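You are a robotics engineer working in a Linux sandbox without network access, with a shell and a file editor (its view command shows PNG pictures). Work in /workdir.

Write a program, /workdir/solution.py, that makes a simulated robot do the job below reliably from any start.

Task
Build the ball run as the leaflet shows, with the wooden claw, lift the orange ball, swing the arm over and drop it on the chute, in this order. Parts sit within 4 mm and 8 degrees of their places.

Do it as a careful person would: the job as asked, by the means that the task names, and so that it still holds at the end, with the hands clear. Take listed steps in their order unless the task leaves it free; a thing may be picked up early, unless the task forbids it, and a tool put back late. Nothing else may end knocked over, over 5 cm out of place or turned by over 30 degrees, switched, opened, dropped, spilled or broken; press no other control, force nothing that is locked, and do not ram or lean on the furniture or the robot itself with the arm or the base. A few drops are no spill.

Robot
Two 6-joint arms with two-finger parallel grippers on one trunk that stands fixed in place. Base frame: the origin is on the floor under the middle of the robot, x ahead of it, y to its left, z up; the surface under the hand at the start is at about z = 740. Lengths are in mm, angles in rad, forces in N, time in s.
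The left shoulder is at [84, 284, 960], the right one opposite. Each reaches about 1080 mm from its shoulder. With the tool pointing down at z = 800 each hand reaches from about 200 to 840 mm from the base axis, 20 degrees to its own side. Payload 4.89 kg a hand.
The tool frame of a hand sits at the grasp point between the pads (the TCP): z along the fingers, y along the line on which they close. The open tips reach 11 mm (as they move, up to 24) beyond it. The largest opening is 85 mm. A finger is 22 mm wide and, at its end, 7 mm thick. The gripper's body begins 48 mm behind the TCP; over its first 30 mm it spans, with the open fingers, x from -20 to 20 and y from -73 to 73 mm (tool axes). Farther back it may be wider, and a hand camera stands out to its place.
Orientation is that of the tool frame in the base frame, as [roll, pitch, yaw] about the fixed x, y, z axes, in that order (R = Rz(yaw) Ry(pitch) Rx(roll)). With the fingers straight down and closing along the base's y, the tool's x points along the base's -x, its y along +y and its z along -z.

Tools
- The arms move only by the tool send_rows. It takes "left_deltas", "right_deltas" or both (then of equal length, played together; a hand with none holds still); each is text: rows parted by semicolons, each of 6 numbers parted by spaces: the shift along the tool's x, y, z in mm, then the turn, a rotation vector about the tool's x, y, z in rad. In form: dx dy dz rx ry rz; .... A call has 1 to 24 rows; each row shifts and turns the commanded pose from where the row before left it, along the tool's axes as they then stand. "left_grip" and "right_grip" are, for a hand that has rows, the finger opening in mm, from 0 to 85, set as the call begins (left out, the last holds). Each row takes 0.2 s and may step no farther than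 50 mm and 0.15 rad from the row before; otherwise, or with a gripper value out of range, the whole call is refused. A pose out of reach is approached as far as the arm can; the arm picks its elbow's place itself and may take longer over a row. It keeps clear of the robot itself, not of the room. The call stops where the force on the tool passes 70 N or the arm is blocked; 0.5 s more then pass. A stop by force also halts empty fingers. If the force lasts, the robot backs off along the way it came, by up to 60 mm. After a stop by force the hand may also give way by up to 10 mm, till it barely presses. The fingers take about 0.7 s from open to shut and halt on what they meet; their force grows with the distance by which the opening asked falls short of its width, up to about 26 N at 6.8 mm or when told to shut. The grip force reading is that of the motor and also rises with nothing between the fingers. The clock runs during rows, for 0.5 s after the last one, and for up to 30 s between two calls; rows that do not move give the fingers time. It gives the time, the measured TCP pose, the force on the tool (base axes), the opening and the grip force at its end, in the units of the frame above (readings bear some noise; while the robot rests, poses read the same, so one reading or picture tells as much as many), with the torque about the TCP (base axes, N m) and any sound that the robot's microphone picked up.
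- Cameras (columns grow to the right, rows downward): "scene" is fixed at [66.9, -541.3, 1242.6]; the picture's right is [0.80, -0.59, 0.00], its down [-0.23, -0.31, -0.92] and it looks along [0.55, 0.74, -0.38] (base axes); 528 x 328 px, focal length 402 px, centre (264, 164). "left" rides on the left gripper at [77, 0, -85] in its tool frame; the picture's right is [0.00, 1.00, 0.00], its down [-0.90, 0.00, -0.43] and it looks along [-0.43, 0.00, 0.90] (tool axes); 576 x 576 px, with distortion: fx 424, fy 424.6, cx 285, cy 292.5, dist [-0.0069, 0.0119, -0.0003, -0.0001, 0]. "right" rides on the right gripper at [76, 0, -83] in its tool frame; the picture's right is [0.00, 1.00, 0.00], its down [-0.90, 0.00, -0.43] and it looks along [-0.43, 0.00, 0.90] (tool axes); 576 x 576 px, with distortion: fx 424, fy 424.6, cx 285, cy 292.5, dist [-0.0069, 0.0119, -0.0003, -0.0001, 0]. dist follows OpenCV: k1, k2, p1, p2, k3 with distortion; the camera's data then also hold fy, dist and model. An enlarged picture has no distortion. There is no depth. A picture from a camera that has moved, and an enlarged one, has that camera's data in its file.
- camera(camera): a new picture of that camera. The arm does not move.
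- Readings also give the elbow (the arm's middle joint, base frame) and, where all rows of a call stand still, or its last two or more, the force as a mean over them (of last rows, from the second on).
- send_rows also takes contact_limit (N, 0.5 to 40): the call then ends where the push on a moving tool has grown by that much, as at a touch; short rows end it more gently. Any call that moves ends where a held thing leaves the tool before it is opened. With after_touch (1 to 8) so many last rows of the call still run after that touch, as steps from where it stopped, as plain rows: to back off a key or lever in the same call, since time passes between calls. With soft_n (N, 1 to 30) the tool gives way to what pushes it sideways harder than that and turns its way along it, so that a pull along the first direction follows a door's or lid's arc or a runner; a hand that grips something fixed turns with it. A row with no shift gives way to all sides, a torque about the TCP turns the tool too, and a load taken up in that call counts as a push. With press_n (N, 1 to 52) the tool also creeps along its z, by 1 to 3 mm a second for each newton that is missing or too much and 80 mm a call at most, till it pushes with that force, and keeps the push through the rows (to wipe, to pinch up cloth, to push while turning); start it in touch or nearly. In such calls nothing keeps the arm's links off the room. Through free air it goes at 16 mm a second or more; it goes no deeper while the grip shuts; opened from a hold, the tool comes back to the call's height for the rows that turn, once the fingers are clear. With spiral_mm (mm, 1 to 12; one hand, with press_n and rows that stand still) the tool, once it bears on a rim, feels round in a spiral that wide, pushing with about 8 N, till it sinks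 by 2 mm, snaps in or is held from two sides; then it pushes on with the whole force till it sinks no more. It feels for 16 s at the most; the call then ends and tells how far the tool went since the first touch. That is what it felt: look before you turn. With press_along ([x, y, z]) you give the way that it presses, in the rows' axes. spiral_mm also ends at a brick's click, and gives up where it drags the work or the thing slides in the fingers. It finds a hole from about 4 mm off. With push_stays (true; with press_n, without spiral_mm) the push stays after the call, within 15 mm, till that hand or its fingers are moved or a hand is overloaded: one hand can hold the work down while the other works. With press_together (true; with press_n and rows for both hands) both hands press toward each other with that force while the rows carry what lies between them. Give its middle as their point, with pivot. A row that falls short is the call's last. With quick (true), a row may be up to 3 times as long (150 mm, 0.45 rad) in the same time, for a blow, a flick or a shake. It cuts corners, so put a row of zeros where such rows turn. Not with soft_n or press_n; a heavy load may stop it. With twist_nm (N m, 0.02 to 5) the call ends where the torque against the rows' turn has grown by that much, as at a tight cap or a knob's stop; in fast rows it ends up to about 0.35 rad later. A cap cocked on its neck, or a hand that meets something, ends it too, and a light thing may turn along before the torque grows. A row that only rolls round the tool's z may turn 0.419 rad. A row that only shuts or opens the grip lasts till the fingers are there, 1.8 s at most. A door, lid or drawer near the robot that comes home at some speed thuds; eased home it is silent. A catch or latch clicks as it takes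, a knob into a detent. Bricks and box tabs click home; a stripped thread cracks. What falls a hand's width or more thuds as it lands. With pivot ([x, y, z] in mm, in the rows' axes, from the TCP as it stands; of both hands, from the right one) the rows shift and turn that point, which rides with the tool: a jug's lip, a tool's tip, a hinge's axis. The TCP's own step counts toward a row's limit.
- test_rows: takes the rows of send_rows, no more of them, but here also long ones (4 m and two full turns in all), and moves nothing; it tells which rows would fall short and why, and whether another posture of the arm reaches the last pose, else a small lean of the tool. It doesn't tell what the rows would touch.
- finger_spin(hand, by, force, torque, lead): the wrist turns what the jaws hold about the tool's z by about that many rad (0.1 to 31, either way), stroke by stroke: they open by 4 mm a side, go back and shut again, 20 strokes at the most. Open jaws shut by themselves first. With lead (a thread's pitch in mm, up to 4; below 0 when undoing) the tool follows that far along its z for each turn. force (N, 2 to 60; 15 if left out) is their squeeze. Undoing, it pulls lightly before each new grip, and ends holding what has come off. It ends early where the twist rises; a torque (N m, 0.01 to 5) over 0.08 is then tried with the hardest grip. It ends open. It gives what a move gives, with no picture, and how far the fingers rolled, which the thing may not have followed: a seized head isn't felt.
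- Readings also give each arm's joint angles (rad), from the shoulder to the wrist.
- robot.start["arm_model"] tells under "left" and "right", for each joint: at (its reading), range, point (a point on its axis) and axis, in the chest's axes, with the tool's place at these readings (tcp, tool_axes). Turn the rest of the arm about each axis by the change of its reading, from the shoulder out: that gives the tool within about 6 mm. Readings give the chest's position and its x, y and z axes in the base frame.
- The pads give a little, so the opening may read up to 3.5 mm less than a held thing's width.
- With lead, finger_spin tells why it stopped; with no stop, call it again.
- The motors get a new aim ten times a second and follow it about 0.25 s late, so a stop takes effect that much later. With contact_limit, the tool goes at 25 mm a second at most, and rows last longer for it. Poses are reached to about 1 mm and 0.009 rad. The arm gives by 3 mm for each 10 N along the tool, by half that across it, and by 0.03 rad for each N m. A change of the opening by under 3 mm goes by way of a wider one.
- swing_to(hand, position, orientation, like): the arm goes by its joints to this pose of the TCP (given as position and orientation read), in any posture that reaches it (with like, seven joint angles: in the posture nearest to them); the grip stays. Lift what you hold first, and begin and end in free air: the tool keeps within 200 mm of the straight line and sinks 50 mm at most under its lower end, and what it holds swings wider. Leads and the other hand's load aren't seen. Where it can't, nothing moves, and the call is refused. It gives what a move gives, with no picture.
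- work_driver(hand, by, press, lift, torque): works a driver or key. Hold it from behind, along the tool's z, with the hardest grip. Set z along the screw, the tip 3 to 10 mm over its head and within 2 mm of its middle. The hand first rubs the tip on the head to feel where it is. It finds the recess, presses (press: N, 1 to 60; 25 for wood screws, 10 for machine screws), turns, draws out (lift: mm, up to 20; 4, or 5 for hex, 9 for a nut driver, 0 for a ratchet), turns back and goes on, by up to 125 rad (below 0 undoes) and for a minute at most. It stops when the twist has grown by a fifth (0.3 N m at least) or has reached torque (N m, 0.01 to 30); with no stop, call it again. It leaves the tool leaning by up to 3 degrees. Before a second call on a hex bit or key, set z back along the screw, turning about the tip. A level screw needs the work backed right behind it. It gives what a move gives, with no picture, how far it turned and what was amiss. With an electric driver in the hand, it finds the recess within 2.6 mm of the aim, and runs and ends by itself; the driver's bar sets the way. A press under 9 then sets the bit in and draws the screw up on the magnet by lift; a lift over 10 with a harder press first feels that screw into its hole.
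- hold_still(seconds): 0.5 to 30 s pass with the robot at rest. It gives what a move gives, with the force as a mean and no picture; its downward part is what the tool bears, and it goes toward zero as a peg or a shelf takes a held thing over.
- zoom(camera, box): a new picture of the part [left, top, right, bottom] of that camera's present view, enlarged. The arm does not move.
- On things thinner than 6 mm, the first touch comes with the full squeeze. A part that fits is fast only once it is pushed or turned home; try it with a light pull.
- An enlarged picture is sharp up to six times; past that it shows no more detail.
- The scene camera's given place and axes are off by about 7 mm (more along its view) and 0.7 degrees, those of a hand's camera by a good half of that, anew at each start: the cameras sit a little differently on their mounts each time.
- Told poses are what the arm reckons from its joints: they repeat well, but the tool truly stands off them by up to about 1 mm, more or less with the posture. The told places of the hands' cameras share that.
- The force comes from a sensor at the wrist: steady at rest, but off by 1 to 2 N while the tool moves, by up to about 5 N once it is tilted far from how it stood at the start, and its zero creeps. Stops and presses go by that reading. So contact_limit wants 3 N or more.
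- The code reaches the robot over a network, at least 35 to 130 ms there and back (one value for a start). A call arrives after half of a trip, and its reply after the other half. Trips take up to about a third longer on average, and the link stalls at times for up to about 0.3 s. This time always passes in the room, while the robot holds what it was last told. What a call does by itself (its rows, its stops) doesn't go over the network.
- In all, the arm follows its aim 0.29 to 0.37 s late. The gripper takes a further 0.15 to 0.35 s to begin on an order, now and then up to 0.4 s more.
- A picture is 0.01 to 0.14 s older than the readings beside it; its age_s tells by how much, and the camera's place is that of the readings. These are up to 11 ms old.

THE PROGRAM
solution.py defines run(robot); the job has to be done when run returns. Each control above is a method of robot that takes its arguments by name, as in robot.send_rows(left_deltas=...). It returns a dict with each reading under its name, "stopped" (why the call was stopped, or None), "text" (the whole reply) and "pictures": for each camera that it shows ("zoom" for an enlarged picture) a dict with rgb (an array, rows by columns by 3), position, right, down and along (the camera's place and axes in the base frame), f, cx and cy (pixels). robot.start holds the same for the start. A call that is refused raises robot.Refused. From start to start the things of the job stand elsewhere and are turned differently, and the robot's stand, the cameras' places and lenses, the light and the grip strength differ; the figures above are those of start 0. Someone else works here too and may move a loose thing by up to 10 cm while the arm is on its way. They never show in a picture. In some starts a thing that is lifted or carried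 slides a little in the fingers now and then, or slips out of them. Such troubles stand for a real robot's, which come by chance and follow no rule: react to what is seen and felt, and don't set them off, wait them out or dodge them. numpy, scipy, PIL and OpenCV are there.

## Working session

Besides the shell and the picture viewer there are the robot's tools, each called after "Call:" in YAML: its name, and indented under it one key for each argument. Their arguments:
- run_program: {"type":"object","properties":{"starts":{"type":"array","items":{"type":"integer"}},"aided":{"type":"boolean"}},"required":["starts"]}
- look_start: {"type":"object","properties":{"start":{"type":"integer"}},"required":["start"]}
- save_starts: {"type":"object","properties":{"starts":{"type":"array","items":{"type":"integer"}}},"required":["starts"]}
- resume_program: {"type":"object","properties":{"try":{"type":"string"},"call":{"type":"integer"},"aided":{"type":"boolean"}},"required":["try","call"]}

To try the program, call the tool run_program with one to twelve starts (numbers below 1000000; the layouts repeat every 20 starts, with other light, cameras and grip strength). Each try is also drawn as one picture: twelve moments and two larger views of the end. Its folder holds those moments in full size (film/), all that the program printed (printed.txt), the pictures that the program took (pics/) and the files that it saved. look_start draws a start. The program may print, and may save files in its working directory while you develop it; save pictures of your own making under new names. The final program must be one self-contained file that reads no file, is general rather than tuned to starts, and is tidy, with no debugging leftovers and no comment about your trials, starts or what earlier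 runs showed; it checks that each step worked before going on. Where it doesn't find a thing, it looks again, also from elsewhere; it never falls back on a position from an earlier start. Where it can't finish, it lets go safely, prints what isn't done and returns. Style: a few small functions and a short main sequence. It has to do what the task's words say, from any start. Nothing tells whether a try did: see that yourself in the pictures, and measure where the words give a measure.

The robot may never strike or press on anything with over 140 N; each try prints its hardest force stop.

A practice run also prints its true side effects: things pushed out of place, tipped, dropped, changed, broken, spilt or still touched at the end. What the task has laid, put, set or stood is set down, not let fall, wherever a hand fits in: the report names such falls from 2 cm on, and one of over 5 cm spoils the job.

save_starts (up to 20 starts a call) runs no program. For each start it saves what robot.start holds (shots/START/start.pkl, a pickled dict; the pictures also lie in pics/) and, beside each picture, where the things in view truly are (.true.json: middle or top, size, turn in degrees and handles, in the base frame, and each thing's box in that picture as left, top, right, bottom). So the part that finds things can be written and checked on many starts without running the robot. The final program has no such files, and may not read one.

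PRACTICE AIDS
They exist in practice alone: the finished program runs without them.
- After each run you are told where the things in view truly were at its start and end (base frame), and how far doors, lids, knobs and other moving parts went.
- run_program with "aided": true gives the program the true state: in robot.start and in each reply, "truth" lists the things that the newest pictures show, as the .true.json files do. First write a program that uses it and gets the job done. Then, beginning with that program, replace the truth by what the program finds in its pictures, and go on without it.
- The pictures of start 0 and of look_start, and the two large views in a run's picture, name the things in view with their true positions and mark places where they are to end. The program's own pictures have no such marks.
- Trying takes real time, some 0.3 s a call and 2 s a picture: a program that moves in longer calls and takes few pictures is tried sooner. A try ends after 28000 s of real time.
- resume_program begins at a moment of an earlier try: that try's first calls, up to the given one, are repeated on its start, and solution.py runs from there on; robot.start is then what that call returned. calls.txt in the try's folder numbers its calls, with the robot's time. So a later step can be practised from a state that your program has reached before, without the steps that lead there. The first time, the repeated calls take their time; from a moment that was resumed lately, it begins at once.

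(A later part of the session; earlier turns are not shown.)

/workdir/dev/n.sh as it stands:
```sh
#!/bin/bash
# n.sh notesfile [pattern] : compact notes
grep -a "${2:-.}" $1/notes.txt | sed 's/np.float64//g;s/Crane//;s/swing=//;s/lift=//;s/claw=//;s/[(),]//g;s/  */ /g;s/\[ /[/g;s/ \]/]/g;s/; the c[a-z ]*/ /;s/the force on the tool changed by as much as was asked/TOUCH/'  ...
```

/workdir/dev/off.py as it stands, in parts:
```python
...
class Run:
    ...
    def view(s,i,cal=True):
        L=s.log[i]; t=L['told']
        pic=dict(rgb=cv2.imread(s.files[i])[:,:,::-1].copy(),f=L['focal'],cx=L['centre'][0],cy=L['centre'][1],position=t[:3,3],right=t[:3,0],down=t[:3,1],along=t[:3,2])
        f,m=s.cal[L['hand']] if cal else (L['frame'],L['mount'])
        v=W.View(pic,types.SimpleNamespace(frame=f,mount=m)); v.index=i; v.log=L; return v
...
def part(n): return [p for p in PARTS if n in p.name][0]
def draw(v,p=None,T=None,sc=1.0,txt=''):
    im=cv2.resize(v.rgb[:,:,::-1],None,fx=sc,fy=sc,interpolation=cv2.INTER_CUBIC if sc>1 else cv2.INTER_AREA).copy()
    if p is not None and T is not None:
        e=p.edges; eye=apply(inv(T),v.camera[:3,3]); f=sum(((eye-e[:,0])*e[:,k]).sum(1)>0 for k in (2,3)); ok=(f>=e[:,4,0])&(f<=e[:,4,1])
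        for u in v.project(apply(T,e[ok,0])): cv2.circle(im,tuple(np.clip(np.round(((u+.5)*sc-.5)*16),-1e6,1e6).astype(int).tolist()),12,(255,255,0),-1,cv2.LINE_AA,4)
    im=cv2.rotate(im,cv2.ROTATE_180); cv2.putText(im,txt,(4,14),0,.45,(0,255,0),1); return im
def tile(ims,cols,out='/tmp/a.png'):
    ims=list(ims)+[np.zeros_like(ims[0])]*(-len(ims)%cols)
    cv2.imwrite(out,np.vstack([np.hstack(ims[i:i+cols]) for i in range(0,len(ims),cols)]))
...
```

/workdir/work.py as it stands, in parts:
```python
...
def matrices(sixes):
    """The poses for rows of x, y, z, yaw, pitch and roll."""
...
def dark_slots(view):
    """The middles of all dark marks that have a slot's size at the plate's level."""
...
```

Call:
run_program:
  starts: [60,63,69,71,73,76,78,79]
  aided: true

```text
start 60: the program ran to its end; ended at 117 s after 65 calls; force stops 0; side effects: none; picture: runs/016_start60/film.png
truly, at the start (base frame, mm): tall trestle middle [580.0, -155.0, 802.0], turned 0.0 degrees; middle trestle middle [580.0, -210.0, 797.0], turned 0.0 degrees; short trestle middle [580.0, -100.0, 793.0], turned 0.0 degrees; long card chute middle [545.0, 4.0, 772.0], turned -162.0 degrees; cloth tape roll middle [546.0, 426.0, 778.0], turned 159.0 degrees; green backstop middle [580.0, -265.0, 803.0], turned 0.0 degrees; wooden claw middle [598.0, 249.0, 910.0], turned to 0.0 degrees (shut 0.0, open 22.0); orange ball middle [565.0, 280.0, 804.0], turned 90.0 degrees; arm boom middle [695.0, 280.0, 905.0], turned to 34.8 degrees (shut 0.0, open 35.0); claw finger middle [583.0, 298.0, 910.0], turned to 0.0 degrees (shut 0.0, open 22.0); arm turret middle [735.0, 280.0, 796.0], turned to 0.0 degrees (shut 0.0, open 90.0); arm deck middle [660.0, 80.0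, 765.0], turned -90.0 degrees; course plate middle [735.0, -10.0, 761.0], turned -90.0 degrees
truly, at the end (base frame, mm): tall trestle middle [580.0, -155.0, 802.0], turned 0.0 degrees; middle trestle middle [580.0, -210.0, 797.0], turned 0.0 degrees; short trestle middle [580.0, -100.0, 793.0], turned 0.0 degrees; long card chute middle [545.0, 4.0, 772.0], turned -162.0 degrees; cloth tape roll middle [546.0, 426.0, 778.0], turned 159.0 degrees; green backstop middle [580.0, -265.0, 803.0], turned 0.0 degrees; wooden claw middle [598.0, 249.0, 910.0], turned to 0.0 degrees (shut 0.0, open 22.0); orange ball middle [565.0, 280.0, 804.0], turned 90.0 degrees; claw finger middle [583.0, 298.0, 910.0], turned to 0.0 degrees (shut 0.0, open 22.0); arm boom middle [695.0, 280.0, 905.0], turned to 34.8 degrees (shut 0.0, open 35.0)
truly, parts that move: wooden claw turns from 0 (shut) to 22 (open) degrees: 0 at the start, 0 to 0 on the way, 0 at the end; arm boom turns from 0 (shut) to 35 (open) degrees: 34.8 at the start, 34.8 to 34.8 on the way, 34.8 at the end; claw finger turns from 0 (shut) to 22 (open) degrees: 0 at the start, 0 to 0 on the way, 0 at the end; arm turret turns from 0 (shut) to 90 (open) degrees: 0 at the start, 0 to 0 on the way, 0 at the end
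the right hand fell short

start 63: the program ran to its end; ended at 717 s after 417 calls; force stops 0; side effects: none; picture: runs/016_start63/film.png
truly, at the start (base frame, mm): tall trestle middle [580.0, -205.0, 802.0], turned 0.0 degrees; middle trestle middle [580.0, -260.0, 797.0], turned 0.0 degrees; short trestle middle [580.0, -150.0, 793.0], turned 0.0 degrees; long card chute middle [596.0, 66.0, 771.0], turned 89.0 degrees; cloth tape roll middle [551.0, 442.0, 776.0], turned -85.0 degrees; green backstop middle [580.0, -315.0, 803.0], turned 0.0 degrees; wooden claw middle [598.0, 199.0, 910.0], turned to 0.0 degrees (shut 0.0, open 22.0); orange ball middle [565.0, 230.0, 804.0], turned 90.0 degrees; claw finger middle [583.0, 248.0, 910.0], turned to 0.0 degrees (shut 0.0, open 22.0); arm boom middle [695.0, 230.0, 905.0], turned to 34.8 degrees (shut 0.0, open 35.0); purple t-shirt middle [918.0, -300.0, 1085.0], its own corners (two of the hem, then the upper outer ends) [[969.0, -311.0, 1052.0], [963.0, -274.0, 1051.0], [891.0, -241.0, 1051.0], [924.0, -412.0, 1057.0]], the middle of its top edge [869.0, -313.0, 1051.0], 17% lying open; course plate middle [735.0, -60.0, 761.0], turned -90.0 degrees; arm turret middle [735.0, 230.0, 796.0], turned to 0.0 degrees (shut 0.0, open 90.0); arm deck middle [660.0, 30.0, 765.0], turned -90.0 degrees
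truly, at the end (base frame, mm): tall trestle middle [734.0, 64.0, 803.0], turned 0.0 degrees; middle trestle middle [734.0, -6.0, 798.0], turned 0.0 degrees; short trestle middle [734.0, -76.0, 793.0], turned 0.0 degrees; long card chute middle [735.0, -13.0, 838.0], turned -90.0 degrees; cloth tape roll middle [735.0, -145.0, 787.0], turned -66.0 degrees; green backstop middle [734.0, -207.0, 804.0], turned 1.0 degrees; wooden claw middle [771.0, 95.0, 894.0], turned to 21.7 degrees (shut 0.0, open 22.0); orange ball middle [720.0, -161.0, 784.0], turned 102.0 degrees; claw finger middle [707.0, 77.0, 894.0], turned to 21.7 degrees (shut 0.0, open 22.0); arm boom middle [735.0, 185.0, 902.0], turned to 29.6 degrees (shut 0.0, open 35.0); arm deck middle [660.0, 30.0, 765.0], turned -90.0 degrees; purple t-shirt middle [918.0, -300.0, 1085.0], its own corners (two of the hem, then the upper outer ends) [[969.0, -311.0, 1052.0], [963.0, -274.0, 1051.0], [891.0, -241.0, 1051.0], [924.0, -412.0, 1057.0]], the middle of its top edge [869.0, -313.0, 1051.0], 17% lying open; arm turret middle [735.0, 230.0, 796.0], turned to 90.0 degrees (shut 0.0, open 90.0); course plate middle [734.0, -61.0, 761.0], turned -90.0 degrees; ball run leaflet middle [936.0, 36.0, 873.0], turned -89.0 degrees
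truly, parts that move: wooden claw turns from 0 (shut) to 22 (open) degrees: 0 at the start, 0 to 22 on the way, 21.7 at the end; claw finger turns from 0 (shut) to 22 (open) degrees: 0 at the start, 0 to 22 on the way, 21.7 at the end; arm boom turns from 0 (shut) to 35 (open) degrees: 34.8 at the start, -0 to 34.8 on the way, 29.6 at the end; arm turret turns from 0 (shut) to 90 (open) degrees: 0 at the start, 0 to 90 on the way, 90 at the end

start 69: the program ran to its end; ended at 759 s after 409 calls; force stops 0; side effects: none; picture: runs/016_start69/film.png
truly, at the start (base frame, mm): tall trestle middle [580.0, -255.0, 802.0], turned 0.0 degrees; middle trestle middle [580.0, -310.0, 797.0], turned 0.0 degrees; short trestle middle [580.0, -200.0, 793.0], turned 0.0 degrees; long card chute middle [491.0, -72.0, 765.0], turned -64.0 degrees; cloth tape roll middle [594.0, 358.0, 778.0], turned -121.0 degrees; green backstop middle [580.0, -365.0, 803.0], turned 0.0 degrees; wooden claw middle [598.0, 149.0, 910.0], turned to 0.0 degrees (shut 0.0, open 22.0); orange ball middle [565.0, 180.0, 804.0], turned 90.0 degrees; claw finger middle [583.0, 198.0, 910.0], turned to 0.0 degrees (shut 0.0, open 22.0); arm boom middle [695.0, 180.0, 905.0], turned to 34.8 degrees (shut 0.0, open 35.0); purple t-shirt middle [918.0, -350.0, 1085.0], its own corners (two of the hem, then the upper outer ends) [[969.0, -361.0, 1052.0], [963.0, -324.0, 1051.0], [891.0, -291.0, 1051.0], [924.0, -461.0, 1057.0]], the middle of its top edge [870.0, -363.0, 1051.0], 17% lying open; arm turret middle [735.0, 180.0, 796.0], turned to 0.0 degrees (shut 0.0, open 90.0); arm deck middle [660.0, -20.0, 765.0], turned -90.0 degrees; course plate middle [735.0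, -110.0, 761.0], turned -90.0 degrees
truly, at the end (base frame, mm): tall trestle middle [734.0, 15.0, 803.0], turned 0.0 degrees; middle trestle middle [734.0, -56.0, 798.0], turned 0.0 degrees; short trestle middle [735.0, -125.0, 793.0], turned 0.0 degrees; long card chute middle [735.0, -62.0, 838.0], turned -90.0 degrees; cloth tape roll middle [736.0, -195.0, 787.0], turned -102.0 degrees; green backstop middle [734.0, -257.0, 804.0], turned 1.0 degrees; wooden claw middle [770.0, 48.0, 900.0], turned to 22.0 degrees (shut 0.0, open 22.0); orange ball middle [729.0, -216.0, 784.0], turned 149.0 degrees; claw finger middle [706.0, 29.0, 901.0], turned to 22.0 degrees (shut 0.0, open 22.0); arm boom middle [735.0, 138.0, 904.0], turned to 32.3 degrees (shut 0.0, open 35.0); arm deck middle [660.0, -20.0, 765.0], turned -90.0 degrees; purple t-shirt middle [918.0, -350.0, 1085.0], its own corners (two of the hem, then the upper outer ends) [[969.0, -361.0, 1052.0], [963.0, -324.0, 1051.0], [891.0, -291.0, 1051.0], [924.0, -461.0, 1057.0]], the middle of its top edge [870.0, -363.0, 1051.0], 17% lying open; arm turret middle [735.0, 180.0, 796.0], turned to 89.7 degrees (shut 0.0, open 90.0); course plate middle [734.0, -111.0, 761.0], turned -90.0 degrees; ball run leaflet middle [933.0, -16.0, 873.0], turned -90.0 degrees
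truly, parts that move: wooden claw turns from 0 (shut) to 22 (open) degrees: 0 at the start, 0 to 22 on the way, 22 at the end; claw finger turns from 0 (shut) to 22 (open) degrees: 0 at the start, 0 to 22 on the way, 22 at the end; arm boom turns from 0 (shut) to 35 (open) degrees: 34.8 at the start, 0 to 34.8 on the way, 32.3 at the end; arm turret turns from 0 (shut) to 90 (open) degrees: 0 at the start, 0 to 90 on the way, 89.7 at the end

start 71: the program ran to its end; ended at 884 s after 453 calls; force stops 0; side effects: none; picture: runs/016_start71/film.png
truly, at the start (base frame, mm): tall trestle middle [580.0, -255.0, 802.0], turned 0.0 degrees; middle trestle middle [580.0, -310.0, 797.0], turned 0.0 degrees; short trestle middle [580.0, -200.0, 793.0], turned 0.0 degrees; long card chute middle [479.0, 179.0, 759.0], turned -87.0 degrees; cloth tape roll middle [608.0, 312.0, 778.0], turned 8.0 degrees; green backstop middle [580.0, -365.0, 803.0], turned 0.0 degrees; wooden claw middle [598.0, 149.0, 910.0], turned to 0.0 degrees (shut 0.0, open 22.0); orange ball middle [565.0, 180.0, 804.0], turned 90.0 degrees; claw finger middle [583.0, 198.0, 910.0], turned to 0.0 degrees (shut 0.0, open 22.0); arm boom middle [695.0, 180.0, 905.0], turned to 34.8 degrees (shut 0.0, open 35.0); purple t-shirt middle [918.0, -350.0, 1085.0], its own corners (two of the hem, then the upper outer ends) [[969.0, -361.0, 1052.0], [963.0, -324.0, 1051.0], [891.0, -291.0, 1051.0], [924.0, -461.0, 1057.0]], the middle of its top edge [870.0, -363.0, 1051.0], 17% lying open; arm turret middle [735.0, 180.0, 796.0], turned to 0.0 degrees (shut 0.0, open 90.0); orange t-shirt middle [912.0, 401.0, 1085.0], its own corners (two of the hem, then the upper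 outer ends) [[885.0, 443.0, 1051.0], [922.0, 404.0, 1051.0], [888.0, 292.0, 1051.0], [878.0, 370.0, 1051.0]], the middle of its top edge [897.0, 379.0, 1120.0], 16% lying open; course plate middle [735.0, -110.0, 761.0], turned -90.0 degrees
truly, at the end (base frame, mm): short trestle middle [734.0, -126.0, 793.0], turned 0.0 degrees; long card chute middle [479.0, 179.0, 759.0], turned -87.0 degrees; cloth tape roll middle [608.0, 312.0, 778.0], turned 8.0 degrees; wooden claw middle [598.0, 149.0, 909.0], turned to 0.4 degrees (shut 0.0, open 22.0); orange ball middle [565.0, 180.0, 804.0], turned 90.0 degrees; arm deck middle [660.0, -20.0, 765.0], turned -90.0 degrees; claw finger middle [582.0, 198.0, 908.0], turned to 0.4 degrees (shut 0.0, open 22.0); arm boom middle [694.0, 180.0, 905.0], turned to 34.2 degrees (shut 0.0, open 35.0); course plate middle [734.0, -111.0, 761.0], turned -90.0 degrees; arm turret middle [735.0, 180.0, 796.0], turned to 0.0 degrees (shut 0.0, open 90.0); ball run leaflet middle [935.0, -20.0, 873.0], turned -90.0 degrees
truly, parts that move: wooden claw turns from 0 (shut) to 22 (open) degrees: 0 at the start, 0 to 0.4 on the way, 0.4 at the end; claw finger turns from 0 (shut) to 22 (open) degrees: 0 at the start, 0 to 0.4 on the way, 0.4 at the end; arm boom turns from 0 (shut) to 35 (open) degrees: 34.8 at the start, 34.2 to 34.8 on the way, 34.2 at the end; arm turret turns from 0 (shut) to 90 (open) degrees: 0 at the start, 0 to 0 on the way, 0 at the end
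the tape roll would not go into its place

start 73: the program ran to its end; ended at 886 s after 443 calls; force stops 0; side effects: none; picture: runs/016_start73/film.png
truly, at the start (base frame, mm): tall trestle middle [530.0, -305.0, 802.0], turned 0.0 degrees; middle trestle middle [530.0, -360.0, 797.0], turned 0.0 degrees; short trestle middle [530.0, -250.0, 793.0], turned 0.0 degrees; long card chute middle [436.0, 152.0, 762.0], turned -87.0 degrees; cloth tape roll middle [565.0, 341.0, 776.0], turned -147.0 degrees; green backstop middle [530.0, -415.0, 803.0], turned 0.0 degrees; wooden claw middle [548.0, 99.0, 910.0], turned to 0.0 degrees (shut 0.0, open 22.0); orange ball middle [515.0, 130.0, 804.0], turned 90.0 degrees; purple t-shirt middle [868.0, -400.0, 1085.0], its own corners (two of the hem, then the upper outer ends) [[919.0, -411.0, 1052.0], [913.0, -374.0, 1051.0], [841.0, -341.0, 1051.0], [874.0, -512.0, 1057.0]], the middle of its top edge [819.0, -413.0, 1051.0], 17% lying open; claw finger middle [533.0, 148.0, 910.0], turned to 0.0 degrees (shut 0.0, open 22.0); arm boom middle [645.0, 130.0, 905.0], turned to 34.8 degrees (shut 0.0, open 35.0); arm turret middle [685.0, 130.0, 796.0], turned to 0.0 degrees (shut 0.0, open 90.0); course plate middle [685.0, -160.0, 761.0], turned -90.0 degrees
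truly, at the end (base frame, mm): tall trestle middle [686.0, -34.0, 803.0], turned 0.0 degrees; middle trestle middle [685.0, -104.0, 798.0], turned 0.0 degrees; long card chute middle [436.0, 152.0, 762.0], turned -87.0 degrees; cloth tape roll middle [565.0, 341.0, 776.0], turned -147.0 degrees; green backstop middle [530.0, -415.0, 803.0], turned 0.0 degrees; wooden claw middle [548.0, 99.0, 909.0], turned to 0.3 degrees (shut 0.0, open 22.0); orange ball middle [515.0, 130.0, 804.0], turned 90.0 degrees; arm deck middle [610.0, -70.0, 765.0], turned -90.0 degrees; claw finger middle [532.0, 148.0, 908.0], turned to 0.3 degrees (shut 0.0, open 22.0); arm boom middle [644.0, 130.0, 905.0], turned to 34.3 degrees (shut 0.0, open 35.0); course plate middle [686.0, -159.0, 761.0], turned -90.0 degrees; arm turret middle [685.0, 130.0, 796.0], turned to 0.0 degrees (shut 0.0, open 90.0); ball run leaflet middle [884.0, -47.0, 873.0], turned -90.0 degrees
truly, parts that move: wooden claw turns from 0 (shut) to 22 (open) degrees: 0 at the start, 0 to 0.3 on the way, 0.3 at the end; claw finger turns from 0 (shut) to 22 (open) degrees: 0 at the start, 0 to 0.3 on the way, 0.3 at the end; arm boom turns from 0 (shut) to 35 (open) degrees: 34.8 at the start, 34.3 to 34.8 on the way, 34.3 at the end; arm turret turns from 0 (shut) to 90 (open) degrees: 0 at the start, 0 to 0 on the way, 0 at the end
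the tape roll would not go into its place

start 76: the program ran to its end; ended at 739 s after 410 calls; force stops 0; side effects: none; picture: runs/016_start76/film.png
truly, at the start (base frame, mm): tall trestle middle [580.0, -255.0, 802.0], turned 0.0 degrees; middle trestle middle [580.0, -310.0, 797.0], turned 0.0 degrees; short trestle middle [580.0, -200.0, 793.0], turned 0.0 degrees; long card chute middle [481.0, -84.0, 763.0], turned 101.0 degrees; cloth tape roll middle [478.0, 249.0, 774.0], turned -3.0 degrees; green backstop middle [580.0, -365.0, 803.0], turned 0.0 degrees; wooden claw middle [598.0, 149.0, 910.0], turned to 0.0 degrees (shut 0.0, open 22.0); orange ball middle [565.0, 180.0, 804.0], turned 90.0 degrees; claw finger middle [583.0, 198.0, 910.0], turned to 0.0 degrees (shut 0.0, open 22.0); arm boom middle [695.0, 180.0, 905.0], turned to 34.8 degrees (shut 0.0, open 35.0); arm turret middle [735.0, 180.0, 796.0], turned to 0.0 degrees (shut 0.0, open 90.0); course plate middle [735.0, -110.0, 761.0], turned -90.0 degrees; arm deck middle [660.0, -20.0, 765.0], turned -90.0 degrees
truly, at the end (base frame, mm): tall trestle middle [735.0, 14.0, 803.0], turned -1.0 degrees; middle trestle middle [734.0, -56.0, 798.0], turned -1.0 degrees; short trestle middle [735.0, -126.0, 793.0], turned -1.0 degrees; long card chute middle [734.0, -63.0, 838.0], turned -90.0 degrees; cloth tape roll middle [735.0, -195.0, 787.0], turned 37.0 degrees; green backstop middle [734.0, -257.0, 804.0], turned 0.0 degrees; wooden claw middle [770.0, 46.0, 897.0], turned to 22.0 degrees (shut 0.0, open 22.0); orange ball middle [714.0, -197.0, 784.0], turned -3.0 degrees; claw finger middle [706.0, 28.0, 897.0], turned to 22.0 degrees (shut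 0.0, open 22.0); arm boom middle [735.0, 136.0, 903.0], turned to 31.0 degrees (shut 0.0, open 35.0); arm deck middle [660.0, -20.0, 765.0], turned -90.0 degrees; purple t-shirt middle [918.0, -350.0, 1085.0], its own corners (two of the hem, then the upper outer ends) [[969.0, -361.0, 1052.0], [963.0, -324.0, 1051.0], [891.0, -291.0, 1051.0], [924.0, -462.0, 1057.0]], the middle of its top edge [869.0, -363.0, 1051.0], 17% lying open; arm turret middle [735.0, 180.0, 796.0], turned to 89.6 degrees (shut 0.0, open 90.0); course plate middle [734.0, -111.0, 761.0], turned -90.0 degrees; ball run leaflet middle [935.0, -20.0, 873.0], turned -90.0 degrees
truly, parts that move: wooden claw turns from 0 (shut) to 22 (open) degrees: 0 at the start, 0 to 22 on the way, 22 at the end; claw finger turns from 0 (shut) to 22 (open) degrees: 0 at the start, 0 to 22 on the way, 22 at the end; arm boom turns from 0 (shut) to 35 (open) degrees: 34.8 at the start, -0 to 34.8 on the way, 31 at the end; arm turret turns from 0 (shut) to 90 (open) degrees: 0 at the start, 0 to 90 on the way, 89.6 at the end

start 78: the program ran to its end; ended at 1702 s after 779 calls; force stops 0; side effects: none; picture: runs/016_start78/film.png
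truly, at the start (base frame, mm): tall trestle middle [530.0, -355.0, 802.0], turned 0.0 degrees; middle trestle middle [530.0, -410.0, 797.0], turned 0.0 degrees; short trestle middle [530.0, -300.0, 793.0], turned 0.0 degrees; long card chute middle [430.0, -74.0, 761.0], turned 67.0 degrees; cloth tape roll middle [500.0, 222.0, 778.0], turned 100.0 degrees; green backstop middle [530.0, -465.0, 803.0], turned 0.0 degrees; wooden claw middle [548.0, 49.0, 910.0], turned to 0.0 degrees (shut 0.0, open 22.0); orange ball middle [515.0, 80.0, 804.0], turned 90.0 degrees; claw finger middle [533.0, 98.0, 910.0], turned to 0.0 degrees (shut 0.0, open 22.0); arm boom middle [645.0, 80.0, 905.0], turned to 34.8 degrees (shut 0.0, open 35.0); orange t-shirt middle [862.0, 301.0, 1085.0], its own corners (two of the hem, then the upper outer ends) [[835.0, 343.0, 1051.0], [872.0, 304.0, 1051.0], [838.0, 192.0, 1051.0], [828.0, 270.0, 1051.0]], the middle of its top edge [847.0, 279.0, 1120.0], 16% lying open; purple t-shirt middle [868.0, -450.0, 1085.0], its own corners (two of the hem, then the upper outer ends) [[919.0, -461.0, 1052.0], [913.0, -424.0, 1051.0], [841.0, -391.0, 1051.0], [874.0, -561.0, 1057.0]], the middle of its top edge [820.0, -463.0, 1051.0], 17% lying open; arm turret middle [685.0, 80.0, 796.0], turned to 0.0 degrees (shut 0.0, open 90.0); course plate middle [685.0, -210.0, 761.0], turned -90.0 degrees
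truly, at the end (base frame, mm): tall trestle middle [710.0, -55.0, 803.0], turned 2.0 degrees; middle trestle middle [713.0, -125.0, 798.0], turned 2.0 degrees; short trestle middle [668.0, -271.0, 767.0], turned 0.0 degrees; long card chute middle [445.0, -58.0, 760.0], turned 66.0 degrees; cloth tape roll middle [512.0, 243.0, 778.0], turned 102.0 degrees; green backstop middle [568.0, -439.0, 803.0], turned 2.0 degrees; wooden claw middle [562.0, 73.0, 869.0], turned to 7.2 degrees (shut 0.0, open 22.0); orange ball middle [536.0, 105.0, 804.0], turned 94.0 degrees; course plate middle [715.0, -180.0, 761.0], turned -88.0 degrees; arm deck middle [638.0, -91.0, 765.0], turned -88.0 degrees; arm boom middle [653.0, 109.0, 892.0], turned to 18.7 degrees (shut 0.0, open 35.0); claw finger middle [544.0, 127.0, 865.0], turned to 7.2 degrees (shut 0.0, open 22.0); ball run leaflet middle [896.0, -115.0, 873.0], turned -88.0 degrees; arm turret middle [706.0, 111.0, 796.0], turned to 0.0 degrees (shut 0.0, open 90.0); purple t-shirt middle [868.0, -450.0, 1085.0], its own corners (two of the hem, then the upper outer ends) [[919.0, -461.0, 1052.0], [913.0, -424.0, 1051.0], [841.0, -391.0, 1051.0], [874.0, -561.0, 1057.0]], the middle of its top edge [820.0, -463.0, 1051.0], 17% lying open; orange t-shirt middle [862.0, 301.0, 1085.0], its own corners (two of the hem, then the upper outer ends) [[835.0, 343.0, 1051.0], [872.0, 304.0, 1051.0], [838.0, 192.0, 1051.0], [828.0, 270.0, 1051.0]], the middle of its top edge [847.0, 279.0, 1120.0], 16% lying open
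truly, parts that move: wooden claw turns from 0 (shut) to 22 (open) degrees: 0 at the start, 0 to 7.2 on the way, 7.2 at the end; claw finger turns from 0 (shut) to 22 (open) degrees: 0 at the start, 0 to 7.2 on the way, 7.2 at the end; arm boom turns from 0 (shut) to 35 (open) degrees: 34.8 at the start, 18.7 to 34.8 on the way, 18.7 at the end; arm turret turns from 0 (shut) to 90 (open) degrees: 0 at the start, 0 to 0 on the way, 0 at the end
the short trestle would not go into its place

start 79: the program ran to its end; ended at 995 s after 491 calls; force stops 0; side effects: none; picture: runs/016_start79/film.png
truly, at the start (base frame, mm): tall trestle middle [630.0, -355.0, 802.0], turned 0.0 degrees; middle trestle middle [630.0, -410.0, 797.0], turned 0.0 degrees; short trestle middle [630.0, -300.0, 793.0], turned 0.0 degrees; long card chute middle [617.0, -93.0, 772.0], turned 112.0 degrees; cloth tape roll middle [678.0, 194.0, 778.0], turned -135.0 degrees; green backstop middle [630.0, -465.0, 803.0], turned 0.0 degrees; wooden claw middle [648.0, 49.0, 910.0], turned to 0.0 degrees (shut 0.0, open 22.0); orange ball middle [615.0, 80.0, 804.0], turned 90.0 degrees; claw finger middle [633.0, 98.0, 910.0], turned to 0.0 degrees (shut 0.0, open 22.0); arm boom middle [745.0, 80.0, 905.0], turned to 34.8 degrees (shut 0.0, open 35.0); arm turret middle [785.0, 80.0, 796.0], turned to 0.0 degrees (shut 0.0, open 90.0); arm deck middle [710.0, -120.0, 765.0], turned -90.0 degrees
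truly, at the end (base frame, mm): tall trestle middle [785.0, -86.0, 803.0], turned 0.0 degrees; middle trestle middle [785.0, -156.0, 798.0], turned 0.0 degrees; short trestle middle [785.0, -226.0, 793.0], turned 0.0 degrees; long card chute middle [617.0, -93.0, 772.0], turned 112.0 degrees; cloth tape roll middle [678.0, 194.0, 778.0], turned -135.0 degrees; green backstop middle [630.0, -465.0, 803.0], turned 0.0 degrees; wooden claw middle [648.0, 49.0, 908.0], turned to 0.5 degrees (shut 0.0, open 22.0); orange ball middle [615.0, 80.0, 804.0], turned 90.0 degrees; arm deck middle [710.0, -120.0, 765.0], turned -90.0 degrees; course plate middle [785.0, -211.0, 761.0], turned -90.0 degrees; claw finger middle [632.0, 98.0, 908.0], turned to 0.5 degrees (shut 0.0, open 22.0); arm boom middle [744.0, 80.0, 905.0], turned to 34.0 degrees (shut 0.0, open 35.0); arm turret middle [785.0, 80.0, 796.0], turned to 0.0 degrees (shut 0.0, open 90.0); ball run leaflet middle [985.0, -120.0, 873.0], turned -90.0 degrees
truly, parts that move: wooden claw turns from 0 (shut) to 22 (open) degrees: 0 at the start, 0 to 0.5 on the way, 0.5 at the end; claw finger turns from 0 (shut) to 22 (open) degrees: 0 at the start, 0 to 0.5 on the way, 0.5 at the end; arm boom turns from 0 (shut) to 35 (open) degrees: 34.8 at the start, 34 to 34.8 on the way, 34 at the end; arm turret turns from 0 (shut) to 90 (open) degrees: 0 at the start, 0 to 0 on the way, 0 at the end
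the tape roll would not go into its place
```

```bash
cd /workdir; dev/n.sh runs/016_start60 . 330 | tail -6; echo; dev/n.sh runs/016_start71 . 200 | sed -n '/short trestle/,$p' | sed -n 7,22p; echo;  dev/n.sh runs/016_start73 'TROUBLE\|SHORT' 300 | head -4; echo; dev/n.sh runs/016_start79 'TROUBLE\|SHORT' 300 | head -4
```

```text
78 search tape roll 13 [-170 -220 20] 0.27 [15.5 -153.5 35.5 -166.7 -39. -8.1]
92 inspect tape roll 15 0.09 [8.9 -149.3 42.8 3.3 58.5 2.8] TRUE [-189 146 24] y159 t0 []
102 search tape roll 17 [-170 110 20] 0.39 [-188.9 146.2 23.9 -132. 0.3 0.7]
112 inspect tape roll 19 0.48 [-188.8 146. 24.3 0.1 -0.1 0.1] TRUE [-189 146 24] y159 t0 []
117 SHORT 4.147826409672475 0.2999879919513772 [-290.6 -579.2 337.8 46.8 -20.2 0.] [-0.239 -0.435 0.0 2.119 1.861 1.262 -1.031] ['time: 117.3' 'left_position: [454.6 532.3 1085.5]']
117 GAVE UP the right hand fell short

306 . right [-2.9 -308.6 63.4] 5.9 it sank and bears again or is held from two sides {'the right tool went since the first touch': [0.6 -2.5 -8.5]}
306 spiral [0.07 -2.99 -0.69] TRUE [0 -306 39] y0 t2
315 inspect short trestle 47 0.51 [-0.4 -305.7 39.4 0.3 -0.2 -0.3] TRUE [-1 -306 39] y0 t0 [0.15 0.25 0.16]
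326 inspect tape roll 49 0.26 [-274.3 -171.1 45.5 -0.9 71.9 -0.9] TRUE [-127 132 24] y8 t0 []
326 plan 11.44 right 32 [-262. -132. 67. 32. 52. 31.] -> [-29. -344. 51. 40. -15. -0.]
346 grip 0.15 0.0 [2.1 4.1 1.3] TRUE [-127 132 24] y8 t0
351 TROUBLE the fingers missed the tape roll TRUE [-127 132 24] y8 t0
360 inspect tape roll 53 0.3 [-267.8 -180.3 24.7 -0.5 72.1 -0.6] TRUE [-127 132 24] y8 t0 []
360 plan 16.35 right 32 [-253. -222. 37. 0. 32. -0.] -> [8. -416. 51. 20. -40. 0.]
383 grip 0.08 0.0 [1.3 1.7 0.3] TRUE [-127 132 24] y8 t0
388 TROUBLE the fingers missed the tape roll TRUE [-127 132 24] y8 t0
397 inspect tape roll 57 0.32 [-264.5 -177.6 14.4 1.2 71.9 0.9] TRUE [-127 132 24] y8 t0 []
397 plan 16.22 right 32 [-249. -219. 26. 0. 32. -0.] -> [8. -416. 51. 20. -40. 0.]
419 grip -0.21 0.0 [1.2 1.6 0.6] TRUE [-127 132 24] y8 t0
424 TROUBLE the fingers missed the tape roll TRUE [-127 132 24] y8 t0
433 inspect tape roll 61 0.3 [-262.4 -168. 7.8 -0. 72. -0.2] TRUE [-127 132 24] y8 t0 []

382 TROUBLE the fingers missed the tape roll TRUE [-120 211 22] y-147 t16
435 TROUBLE the fingers missed the tape roll TRUE [-120 211 22] y-147 t16
485 TROUBLE the fingers missed the tape roll TRUE [-120 211 22] y-147 t16
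540 TROUBLE the fingers missed the tape roll TRUE [-120 211 22] y-147 t16

506 TROUBLE the fingers missed the tape roll TRUE [-107 114 24] y-135 t0
543 TROUBLE the fingers missed the tape roll TRUE [-107 114 24] y-135 t0
582 TROUBLE the fingers missed the tape roll TRUE [-107 114 24] y-135 t0
623 TROUBLE the fingers missed the tape roll TRUE [-107 114 24] y-135 t0
```

```bash
cd /workdir; dev/n.sh runs/016_start78 . 260 | sed -n '/short trestle/,$p' | head -60
```

```text
402 inspect short trestle 55 0.45 [-155.2 -379.5 39. -0.1 -0. 0.1] TRUE [-155 -380 39] y0 t0 [0.15 0.21 0.15]
402 plan 6.44 right 20 [-158. -380. 63. -0. -22. 0.] -> [-3. -305. 63. 0. -22. 0.]
419 grip -0.43 5.9 [-0.5 -0.6 1.4] TRUE [-155 -379 39] y0 t1
425 SHORT 36.63134960956626 0.3602149711042958 [-3.2 -304.4 89.9 0.2 -22.1 -0.2] [0.091 0.445 0.0 2.049 2.875 1.611 0.084] ['time: 424.8' 'left_position: [565.9 -19.9 1098.0]']
425 . right [-36.1 -320.5 90.7] 0.0 the held thing left the tool 
429 TROUBLE the right hand stopped in row 9 right hand: the held thing left the tool TRUE [-100 -353 39] y2 t0
434 inspect short trestle 59 0.08 [-15.6 -330. 70. -159.2 -69.3 159.5] TRUE [-100 -353 39] y2 t0 [0.07 0.07 0.08]
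441 search short trestle 61 [-33. -321. 20.] 0.4 [-99.8 -353.3 39.1 -178. 0. 0.1]
455 inspect short trestle 63 0.39 [-99.8 -352.7 39.2 -178. -0. -0.3] TRUE [-100 -353 39] y2 t0 [0.15 0.19 0.15]
455 plan 6.75 right 20 [-103. -353. 63. 2. -22. 0.] -> [-3. -305. 63. 0. -22. 0.]
472 grip 0.24 5.9 [-0.8 -1.6 0.8] TRUE [-100 -353 39] y2 t0
479 glance 67 0.13 [-0. -304.1 67.1 -178.2 1.4 0.4] was [-0. -304.9 66.2 179.7 0.5 -0.] TRUE [0 -305 66] y0 t0
483 . right [-3.3 -306.3 71.6] 5.9 TOUCH 
483 touch [0.05 -0.5 9.93] TRUE [0 -306 48] y-2 t1
500 . right [-3. -306. 71.3] 5.9 {'the right tool went since the first touch': [0.4 0.4 -0.2]}
500 spiral [0.35 -0.2 9.63] TRUE [1 -306 48] y-2 t1
504 glance 69 0.13 [0.2 -305.2 63.5 179.8 -0. -0.5] was [0.6 -305.3 63.7 180. -0.3 0.] TRUE [1 -306 62] y-2 t1
508 . right [-2.8 -305.9 71.6] 5.9 TOUCH 
508 touch [0.08 -0.15 9.85] TRUE [1 -306 48] y-2 t1
525 . right [-3.1 -305.4 71.2] 5.9 {'the right tool went since the first touch': [-0.3 0.4 -0.2]}
525 spiral [-0.22 0.35 9.45] TRUE [1 -306 48] y-2 t0
528 glance 71 0.13 [-0.7 -303.5 64.2 -179.9 0.2 0.3] was [-0.5 -303.9 63.6 179.8 0.1 -0.] TRUE [0 -305 62] y-2 t1
535 . right [-2.6 -306.2 71.7] 5.9 TOUCH 
535 touch [0.01 -0.15 10.65] TRUE [1 -306 48] y-2 t1
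552 . right [-2.7 -305. 71.1] 5.9 {'the right tool went since the first touch': [0.0 0.7 -0.2]}
552 spiral [-0.09 1.05 10.05] TRUE [1 -305 48] y-2 t1
561 inspect short trestle 73 0.52 [0.1 -305.1 47.8 177.2 0.2 -0.1] TRUE [1 -305 48] y-3 t0 [0.17 0.22 0.16]
561 plan 6.72 right 20 [-3. -305. 72. -3. -22. 0.] -> [-3. -305. 63. 0. -22. 0.]
578 grip -0.02 5.9 [-0.6 -0.7 0.3] TRUE [1 -306 48] y-3 t0
582 glance 77 0.13 [1.1 -305.8 66.7 -179.8 0.3 -0.4] was [1.1 -304.9 66.4 -180. 0.3 -0.1] TRUE [1 -306 66] y0 t0
589 . right [-3.2 -303.7 74.6] 5.9 TOUCH 
589 touch [-0.38 0.8 11.84] TRUE [0 -304 48] y-1 t1
606 . right [-3. -303. 74.1] 5.9 {'the right tool went since the first touch': [0.1 0.8 -0.1]}
606 spiral [-0.18 1.5 11.34] TRUE [0 -304 48] y-1 t1
610 glance 79 0.13 [-0.1 -303.1 64.5 -178.9 0.5 1.3] was [0.3 -303.8 66.4 179.7 0. 0.2] TRUE [1 -304 63] y-1 t1
615 . right [-2. -305.5 74.6] 5.9 TOUCH 
615 touch [0.21 0.21 10.01] TRUE [1 -306 48] y-2 t1
632 . right [-1.8 -305.3 74.4] 5.9 {'the right tool went since the first touch': [0.3 0.1 -0.1]}
632 spiral [0.41 0.41 9.81] TRUE [1 -305 48] y-2 t1
636 glance 81 0.14 [0.5 -304.8 64. 179.9 0.1 0.] was [0.4 -304.7 64.2 179.9 -0. -0.1] TRUE [1 -306 63] y-2 t1
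640 . right [-2.2 -305.5 74.5] 5.9 TOUCH 
640 touch [0.04 0.21 9.66] TRUE [1 -306 48] y-2 t1
657 . right [-1.7 -305.2 74.3] 5.9 {'the right tool went since the first touch': [0.6 0.3 0.0]}
657 spiral [0.54 0.51 9.46] TRUE [1 -305 48] y-2 t1
666 inspect short trestle 83 0.52 [0. -305.1 48.1 177.7 -0. 0.1] TRUE [1 -305 48] y-2 t0 [0.17 0.21 0.16]
666 plan 7.79 right 20 [-3. -305. 72. -2. -8. -0.] -> [-3. -305. 63. 0. -8. 0.]
682 grip -0.76 5.9 [0.4 -0.3 0.8] TRUE [0 -306 48] y-3 t0
687 glance 87 0.12 [-0.5 -303.9 67.4 -178. 0.7 0.1] was [-0.2 -304.2 66.1 179.9 0.1 -0.3] TRUE [0 -305 66] y0 t0
694 . right [-2.7 -306.8 72.6] 5.9 TOUCH 
694 touch [0.01 -0.71 10.08] TRUE [1 -307 48] y-3 t1
711 . right [-3.1 -305.6 72.5] 5.9 {'the right tool went since the first touch': [-0.5 1.0 -0.3]}
711 spiral [-0.39 0.49 9.98] TRUE [0 -306 48] y-3 t0
715 glance 89 0.11 [-0.7 -303.2 64.5 180. -0. 0.3] was [-0.6 -303.1 64.5 179.8 -0.1 -0.1] TRUE [0 -305 63] y-3 t1
720 . right [-2.3 -306.3 72.5] 5.9 TOUCH 
720 touch [0.17 -0.31 10.02] TRUE [1 -306 48] y-3 t1
737 . right [-1.6 -306. 72.5] 5.9 {'the right tool went since the first touch': [0.7 0.1 0.0]}
737 spiral [0.87 -0. 10.02] TRUE [2 -306 48] y-2 t1
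740 glance 91 0.11 [1. -304.4 65. 179.9 -0.4 -0.5] was [0.7 -304.9 64.4 -179.9 -0.2 -0.2] TRUE [2 -306 63] y-2 t1
746 . right [-2.9 -306.5 72.2] 5.9 TOUCH 
746 touch [-0.15 0.02 10.31] TRUE [0 -307 48] y-2 t1
```

```bash
cd /workdir; dev/n.sh runs/016_start78 . 200 | sed -n '1,/short trestle/p' | grep -v '^[0-9]* \. ' | head -50; cat > /tmp/v.py <<'E'
import sys; sys.path.insert(0,'/workdir/dev')
from off import *
R=Run('runs/016_start78'); p=part('short')
ims=[draw(R.view(i),txt=str(i)) for i in (67,73,74)]
R=Run('runs/016_start71'); p=part('roll'); T=matrices([-274.3,-171.1,45.5,-0.9,71.9,-0.9])
ims+=[draw(R.view(i),p,T,txt=str(i)) for i in (49,50)]
tile(ims,3)
E
python3 /tmp/v.py
```

```text
27 calib right 16 0.11 [1.2 -3.39 -0.57 0.27 0.01 0.] [684.2 79.6 753.2 -0.1]
50 calib left 16 0.18 [-1.9 0.84 6.86 0.31 0.12 -0.39] [684.1 81.4 753.5 -0.]
59 search chute 9 [-170 -220 20] 0.3 [-254.7 -154.5 6. 66.7 -2.2 -4.3]
72 inspect chute 11 0.47 [-254.9 -155.1 6.7 66.7 -2. -4.6] TRUE [-255 -154 7] y67 t5 [0.38]
79 search tape roll 13 [-170 -220 20] 0.23 [4.4 -157.7 40. -152.5 -40.3 -16.9]
93 inspect tape roll 15 0.12 [4.9 -152.9 46.9 -2.6 59. -2.2] TRUE [-185 142 24] y100 t0 []
102 search tape roll 17 [-170 110 20] 0.44 [-185.2 141.5 23.6 -23.9 -0.3 -0.]
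111 inspect tape roll 19 0.53 [-185.3 141.5 24.1 -0.4 0.1 0.] TRUE [-185 142 24] y100 t0 []
123 inspect tall trestle 21 0.43 [-155.3 -434.4 48.8 -0.1 0.1 0.1] TRUE [-155 -435 48] y0 t0 [0.11 0.19 0.13]
123 plan 6.45 right 20 [-158. -434. 83. -0. -22. 0.] -> [-3. -165. 83. 0. -22. 0.]
140 grip 0.36 5.9 [0.2 -0.5 1.5] TRUE [-155 -435 48] y0 t0
154 glance 25 0.13 [0.6 -163.6 77.7 1.5 -0.5 -0.] was [0.7 -164.3 76.3 -0.1 0.1 0.1] TRUE [1 -164 76] y0 t0
160 touch [-0.01 0.31 10.16] TRUE [0 -165 58] y-2 t1
164 spiral [-0.51 -0.59 1.46] TRUE [0 -166 49] y-1 t1
173 inspect tall trestle 27 0.43 [-0. -165.8 49.2 -0.7 -0.1 0.1] TRUE [0 -165 49] y-1 t0 [0.11 0.21 0.09]
184 inspect middle trestle 29 0.42 [-155. -489.3 43.8 0. 0. 0.4] TRUE [-155 -490 43] y0 t0 [0.17 0.19 0.17]
184 plan 6.76 right 20 [-158. -490. 73. -0. -8. 0.] -> [-3. -235. 73. 0. -8. 0.]
201 grip 0.24 5.9 [-0.2 -0.6 0.6] TRUE [-155 -490 43] y0 t0
211 SHORT 9.012937314470344 0.20128598934183387 [-75. -235.3 99.3 0.3 -7.8 0.3] [0.222 0.426 0.0 1.899 2.454 1.593 0.216] ['time: 210.8' 'left_position: [565.8 50.2 1096.7]']
215 TROUBLE the right hand stopped in row 14 right hand: the held thing left the tool TRUE [-137 -294 9] y84 t89
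222 inspect middle trestle 33 0.06 [-51.2 -240.6 62.8 152.3 28.3 171.8] TRUE [-137 -294 9] y84 t89 [0.04 0.06 0.03]
229 search middle trestle 35 [-71. -244. 20.] 0.36 [-137.5 -293.9 9.2 -96.2 10.1 88.4]
243 inspect middle trestle 37 0.38 [-137.4 -293.7 9.4 -95.8 10.6 88.7] TRUE [-137 -294 9] y84 t89 [0.13 0.15 0.14]
243 plan 25.63 right 78 [-145. -296. 28. -12. -30. 12.] -> [-294. -139. 38. -30. 58. 0.]
268 TROUBLE the middle trestle has been moved TRUE [-107 -287 3] y87 t90
275 inspect middle trestle 41 0.44 [-107.7 -287.1 3.4 -93.1 -0. 89.4] TRUE [-107 -287 3] y87 t90 [0.17 0.18 0.18]
275 plan 24.88 right 78 [-115. -287. 22. -3. -31. -0.] -> [-294. -139. 38. -30. 58. 0.]
304 grip 5.38 65.5 [-1.4 -0.5 1.4] TRUE [-107 -287 3] y87 t90
320 glance 45 0.35 [-310.4 -129.9 56.4 -119.9 -0.1 0.4] was [-310.6 -130.5 56.2 -120. -0.2 0.1] TRUE [-310 -130 55] y60 t1
325 touch [0.11 0.24 1.13] TRUE [-310 -130 29] y60 t0
340 inspect middle trestle 47 0.28 [-309.5 -130.9 29.2 -120.7 -0.2 0.1] TRUE [-309 -130 29] y60 t0 [0.04 0.09 0.06]
340 plan 6.88 right 20 [-311. -133. 58. 59. -22. -0.] -> [-3. -235. 73. 0. -22. 0.]
357 grip 0.03 5.9 [0.0 0.2 1.1] TRUE [-309 -130 29] y59 t0
370 glance 51 0.13 [-0.6 -235. 72.1 -178.5 0.8 0.3] was [-0.2 -235.6 70.8 -179.9 -0.1 -0.1] TRUE [0 -236 71] y0 t0
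378 touch [-0.62 0.03 9.6] TRUE [0 -236 52] y-1 t1
382 spiral [-0.32 -0.97 1.1] TRUE [1 -236 44] y-1 t1
391 inspect middle trestle 53 0.44 [-0.2 -235.8 44.2 178.8 -0. 0.] TRUE [0 -236 44] y-1 t0 [0.17 0.21 0.18]
402 inspect short trestle 55 0.45 [-155.2 -379.5 39. -0.1 -0. 0.1] TRUE [-155 -380 39] y0 t0 [0.15 0.21 0.15]
```

View /tmp/a.png

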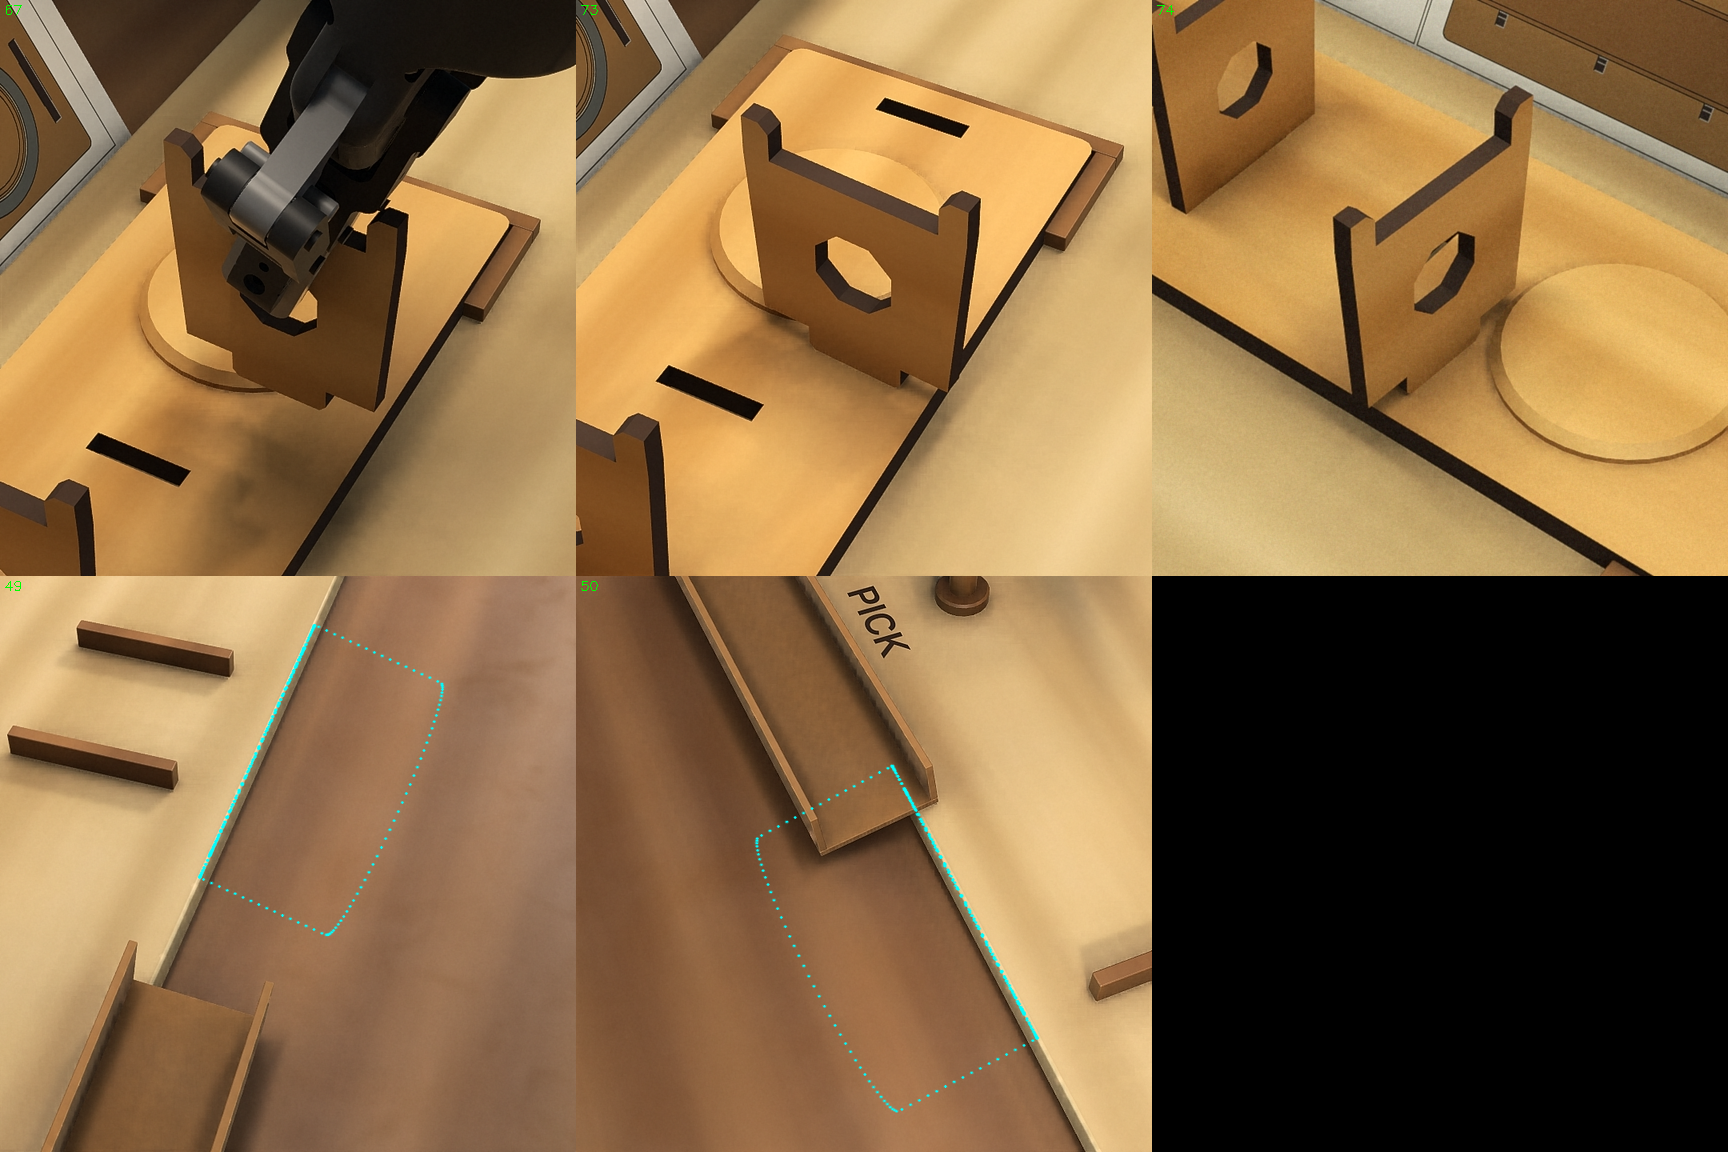

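```bash
cd /workdir; cat > /tmp/v.py <<'E'
import sys; sys.path.insert(0,'/workdir/dev')
from off import *
R=Run('runs/016_start78'); p=part('short')
for i in (1,2,3,4,5,6,7,8,27,28,53,54,61,62,67,73,74):
    print(i,R.log[i]['tag'],dark_slots(R.view(i))[:,:2].round(1).tolist())
ims=[draw(R.view(i),txt=str(i)) for i in (1,53,54,61,62)]+[draw(R.view(73),p,matrices([0.1,-305.1,47.8,177.2,0.2,-0.1]))]
tile(ims,3)
E
python3 /tmp/v.py
```

```text
1 survey/calibrate [[57.6, -158.5], [0.1, -305.1], [0.0, -436.0], [-0.1, -235.0], [0.0, -165.0]]
2 survey/calibrate [[0.1, -436.2], [0.1, -305.0], [0.0, -234.9], [-0.1, -164.9]]
3 survey/calibrate [[865.2, 248.5], [333.9, -193.5], [334.1, -250.0], [334.4, -180.5], [0.0, -165.1], [0.2, -235.0], [-0.1, -305.2], [-0.2, -436.1], [-69.8, -432.0], [-126.7, -391.1]]
4 survey/calibrate [[-0.1, -165.1], [-0.2, -235.1], [-156.0, -201.2], [-0.0, -305.0], [0.0, -435.8]]
5 survey/calibrate [[-0.2, -436.0], [-0.1, -304.8], [-0.1, -234.8], [-0.1, -164.8]]
6 survey/calibrate [[0.1, -436.3], [0.0, -305.1], [0.0, -235.2], [-0.0, -165.2], [124.8, -153.9]]
7 survey/calibrate [[295.6, -291.4], [295.4, -237.6], [-0.2, -435.7], [-0.1, -304.8], [-0.1, -234.8], [-0.1, -164.9]]
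8 survey/calibrate [[692.9, -25.7], [452.2, -129.1], [286.5, -162.9], [286.4, -215.0], [0.3, -165.0], [0.3, -235.1], [0.3, -305.0], [0.0, -436.1], [-156.6, -200.7]]
27 fit/locate/inspect/watch [[0.0, -306.8], [58.1, -150.4]]
28 fit/locate/inspect/watch [[29.7, -145.8], [-0.7, -235.7]]
53 fit/locate/inspect/watch []
54 fit/locate/inspect/watch [[57.1, -159.3], [25.6, -218.9], [-0.7, -305.3]]
61 fit/locate/watch [[35.6, -406.3], [30.8, -275.4]]
62 fit/locate/watch [[133.1, 164.4], [30.6, -274.3], [35.3, -405.1], [-83.4, -342.1]]
67 fit/shift/set_down/find_hold/glance [[31.1, -275.2], [28.7, -245.9]]
73 fit/locate/inspect/watch [[35.8, -406.1], [31.0, -275.2]]
74 fit/locate/inspect/watch []
```

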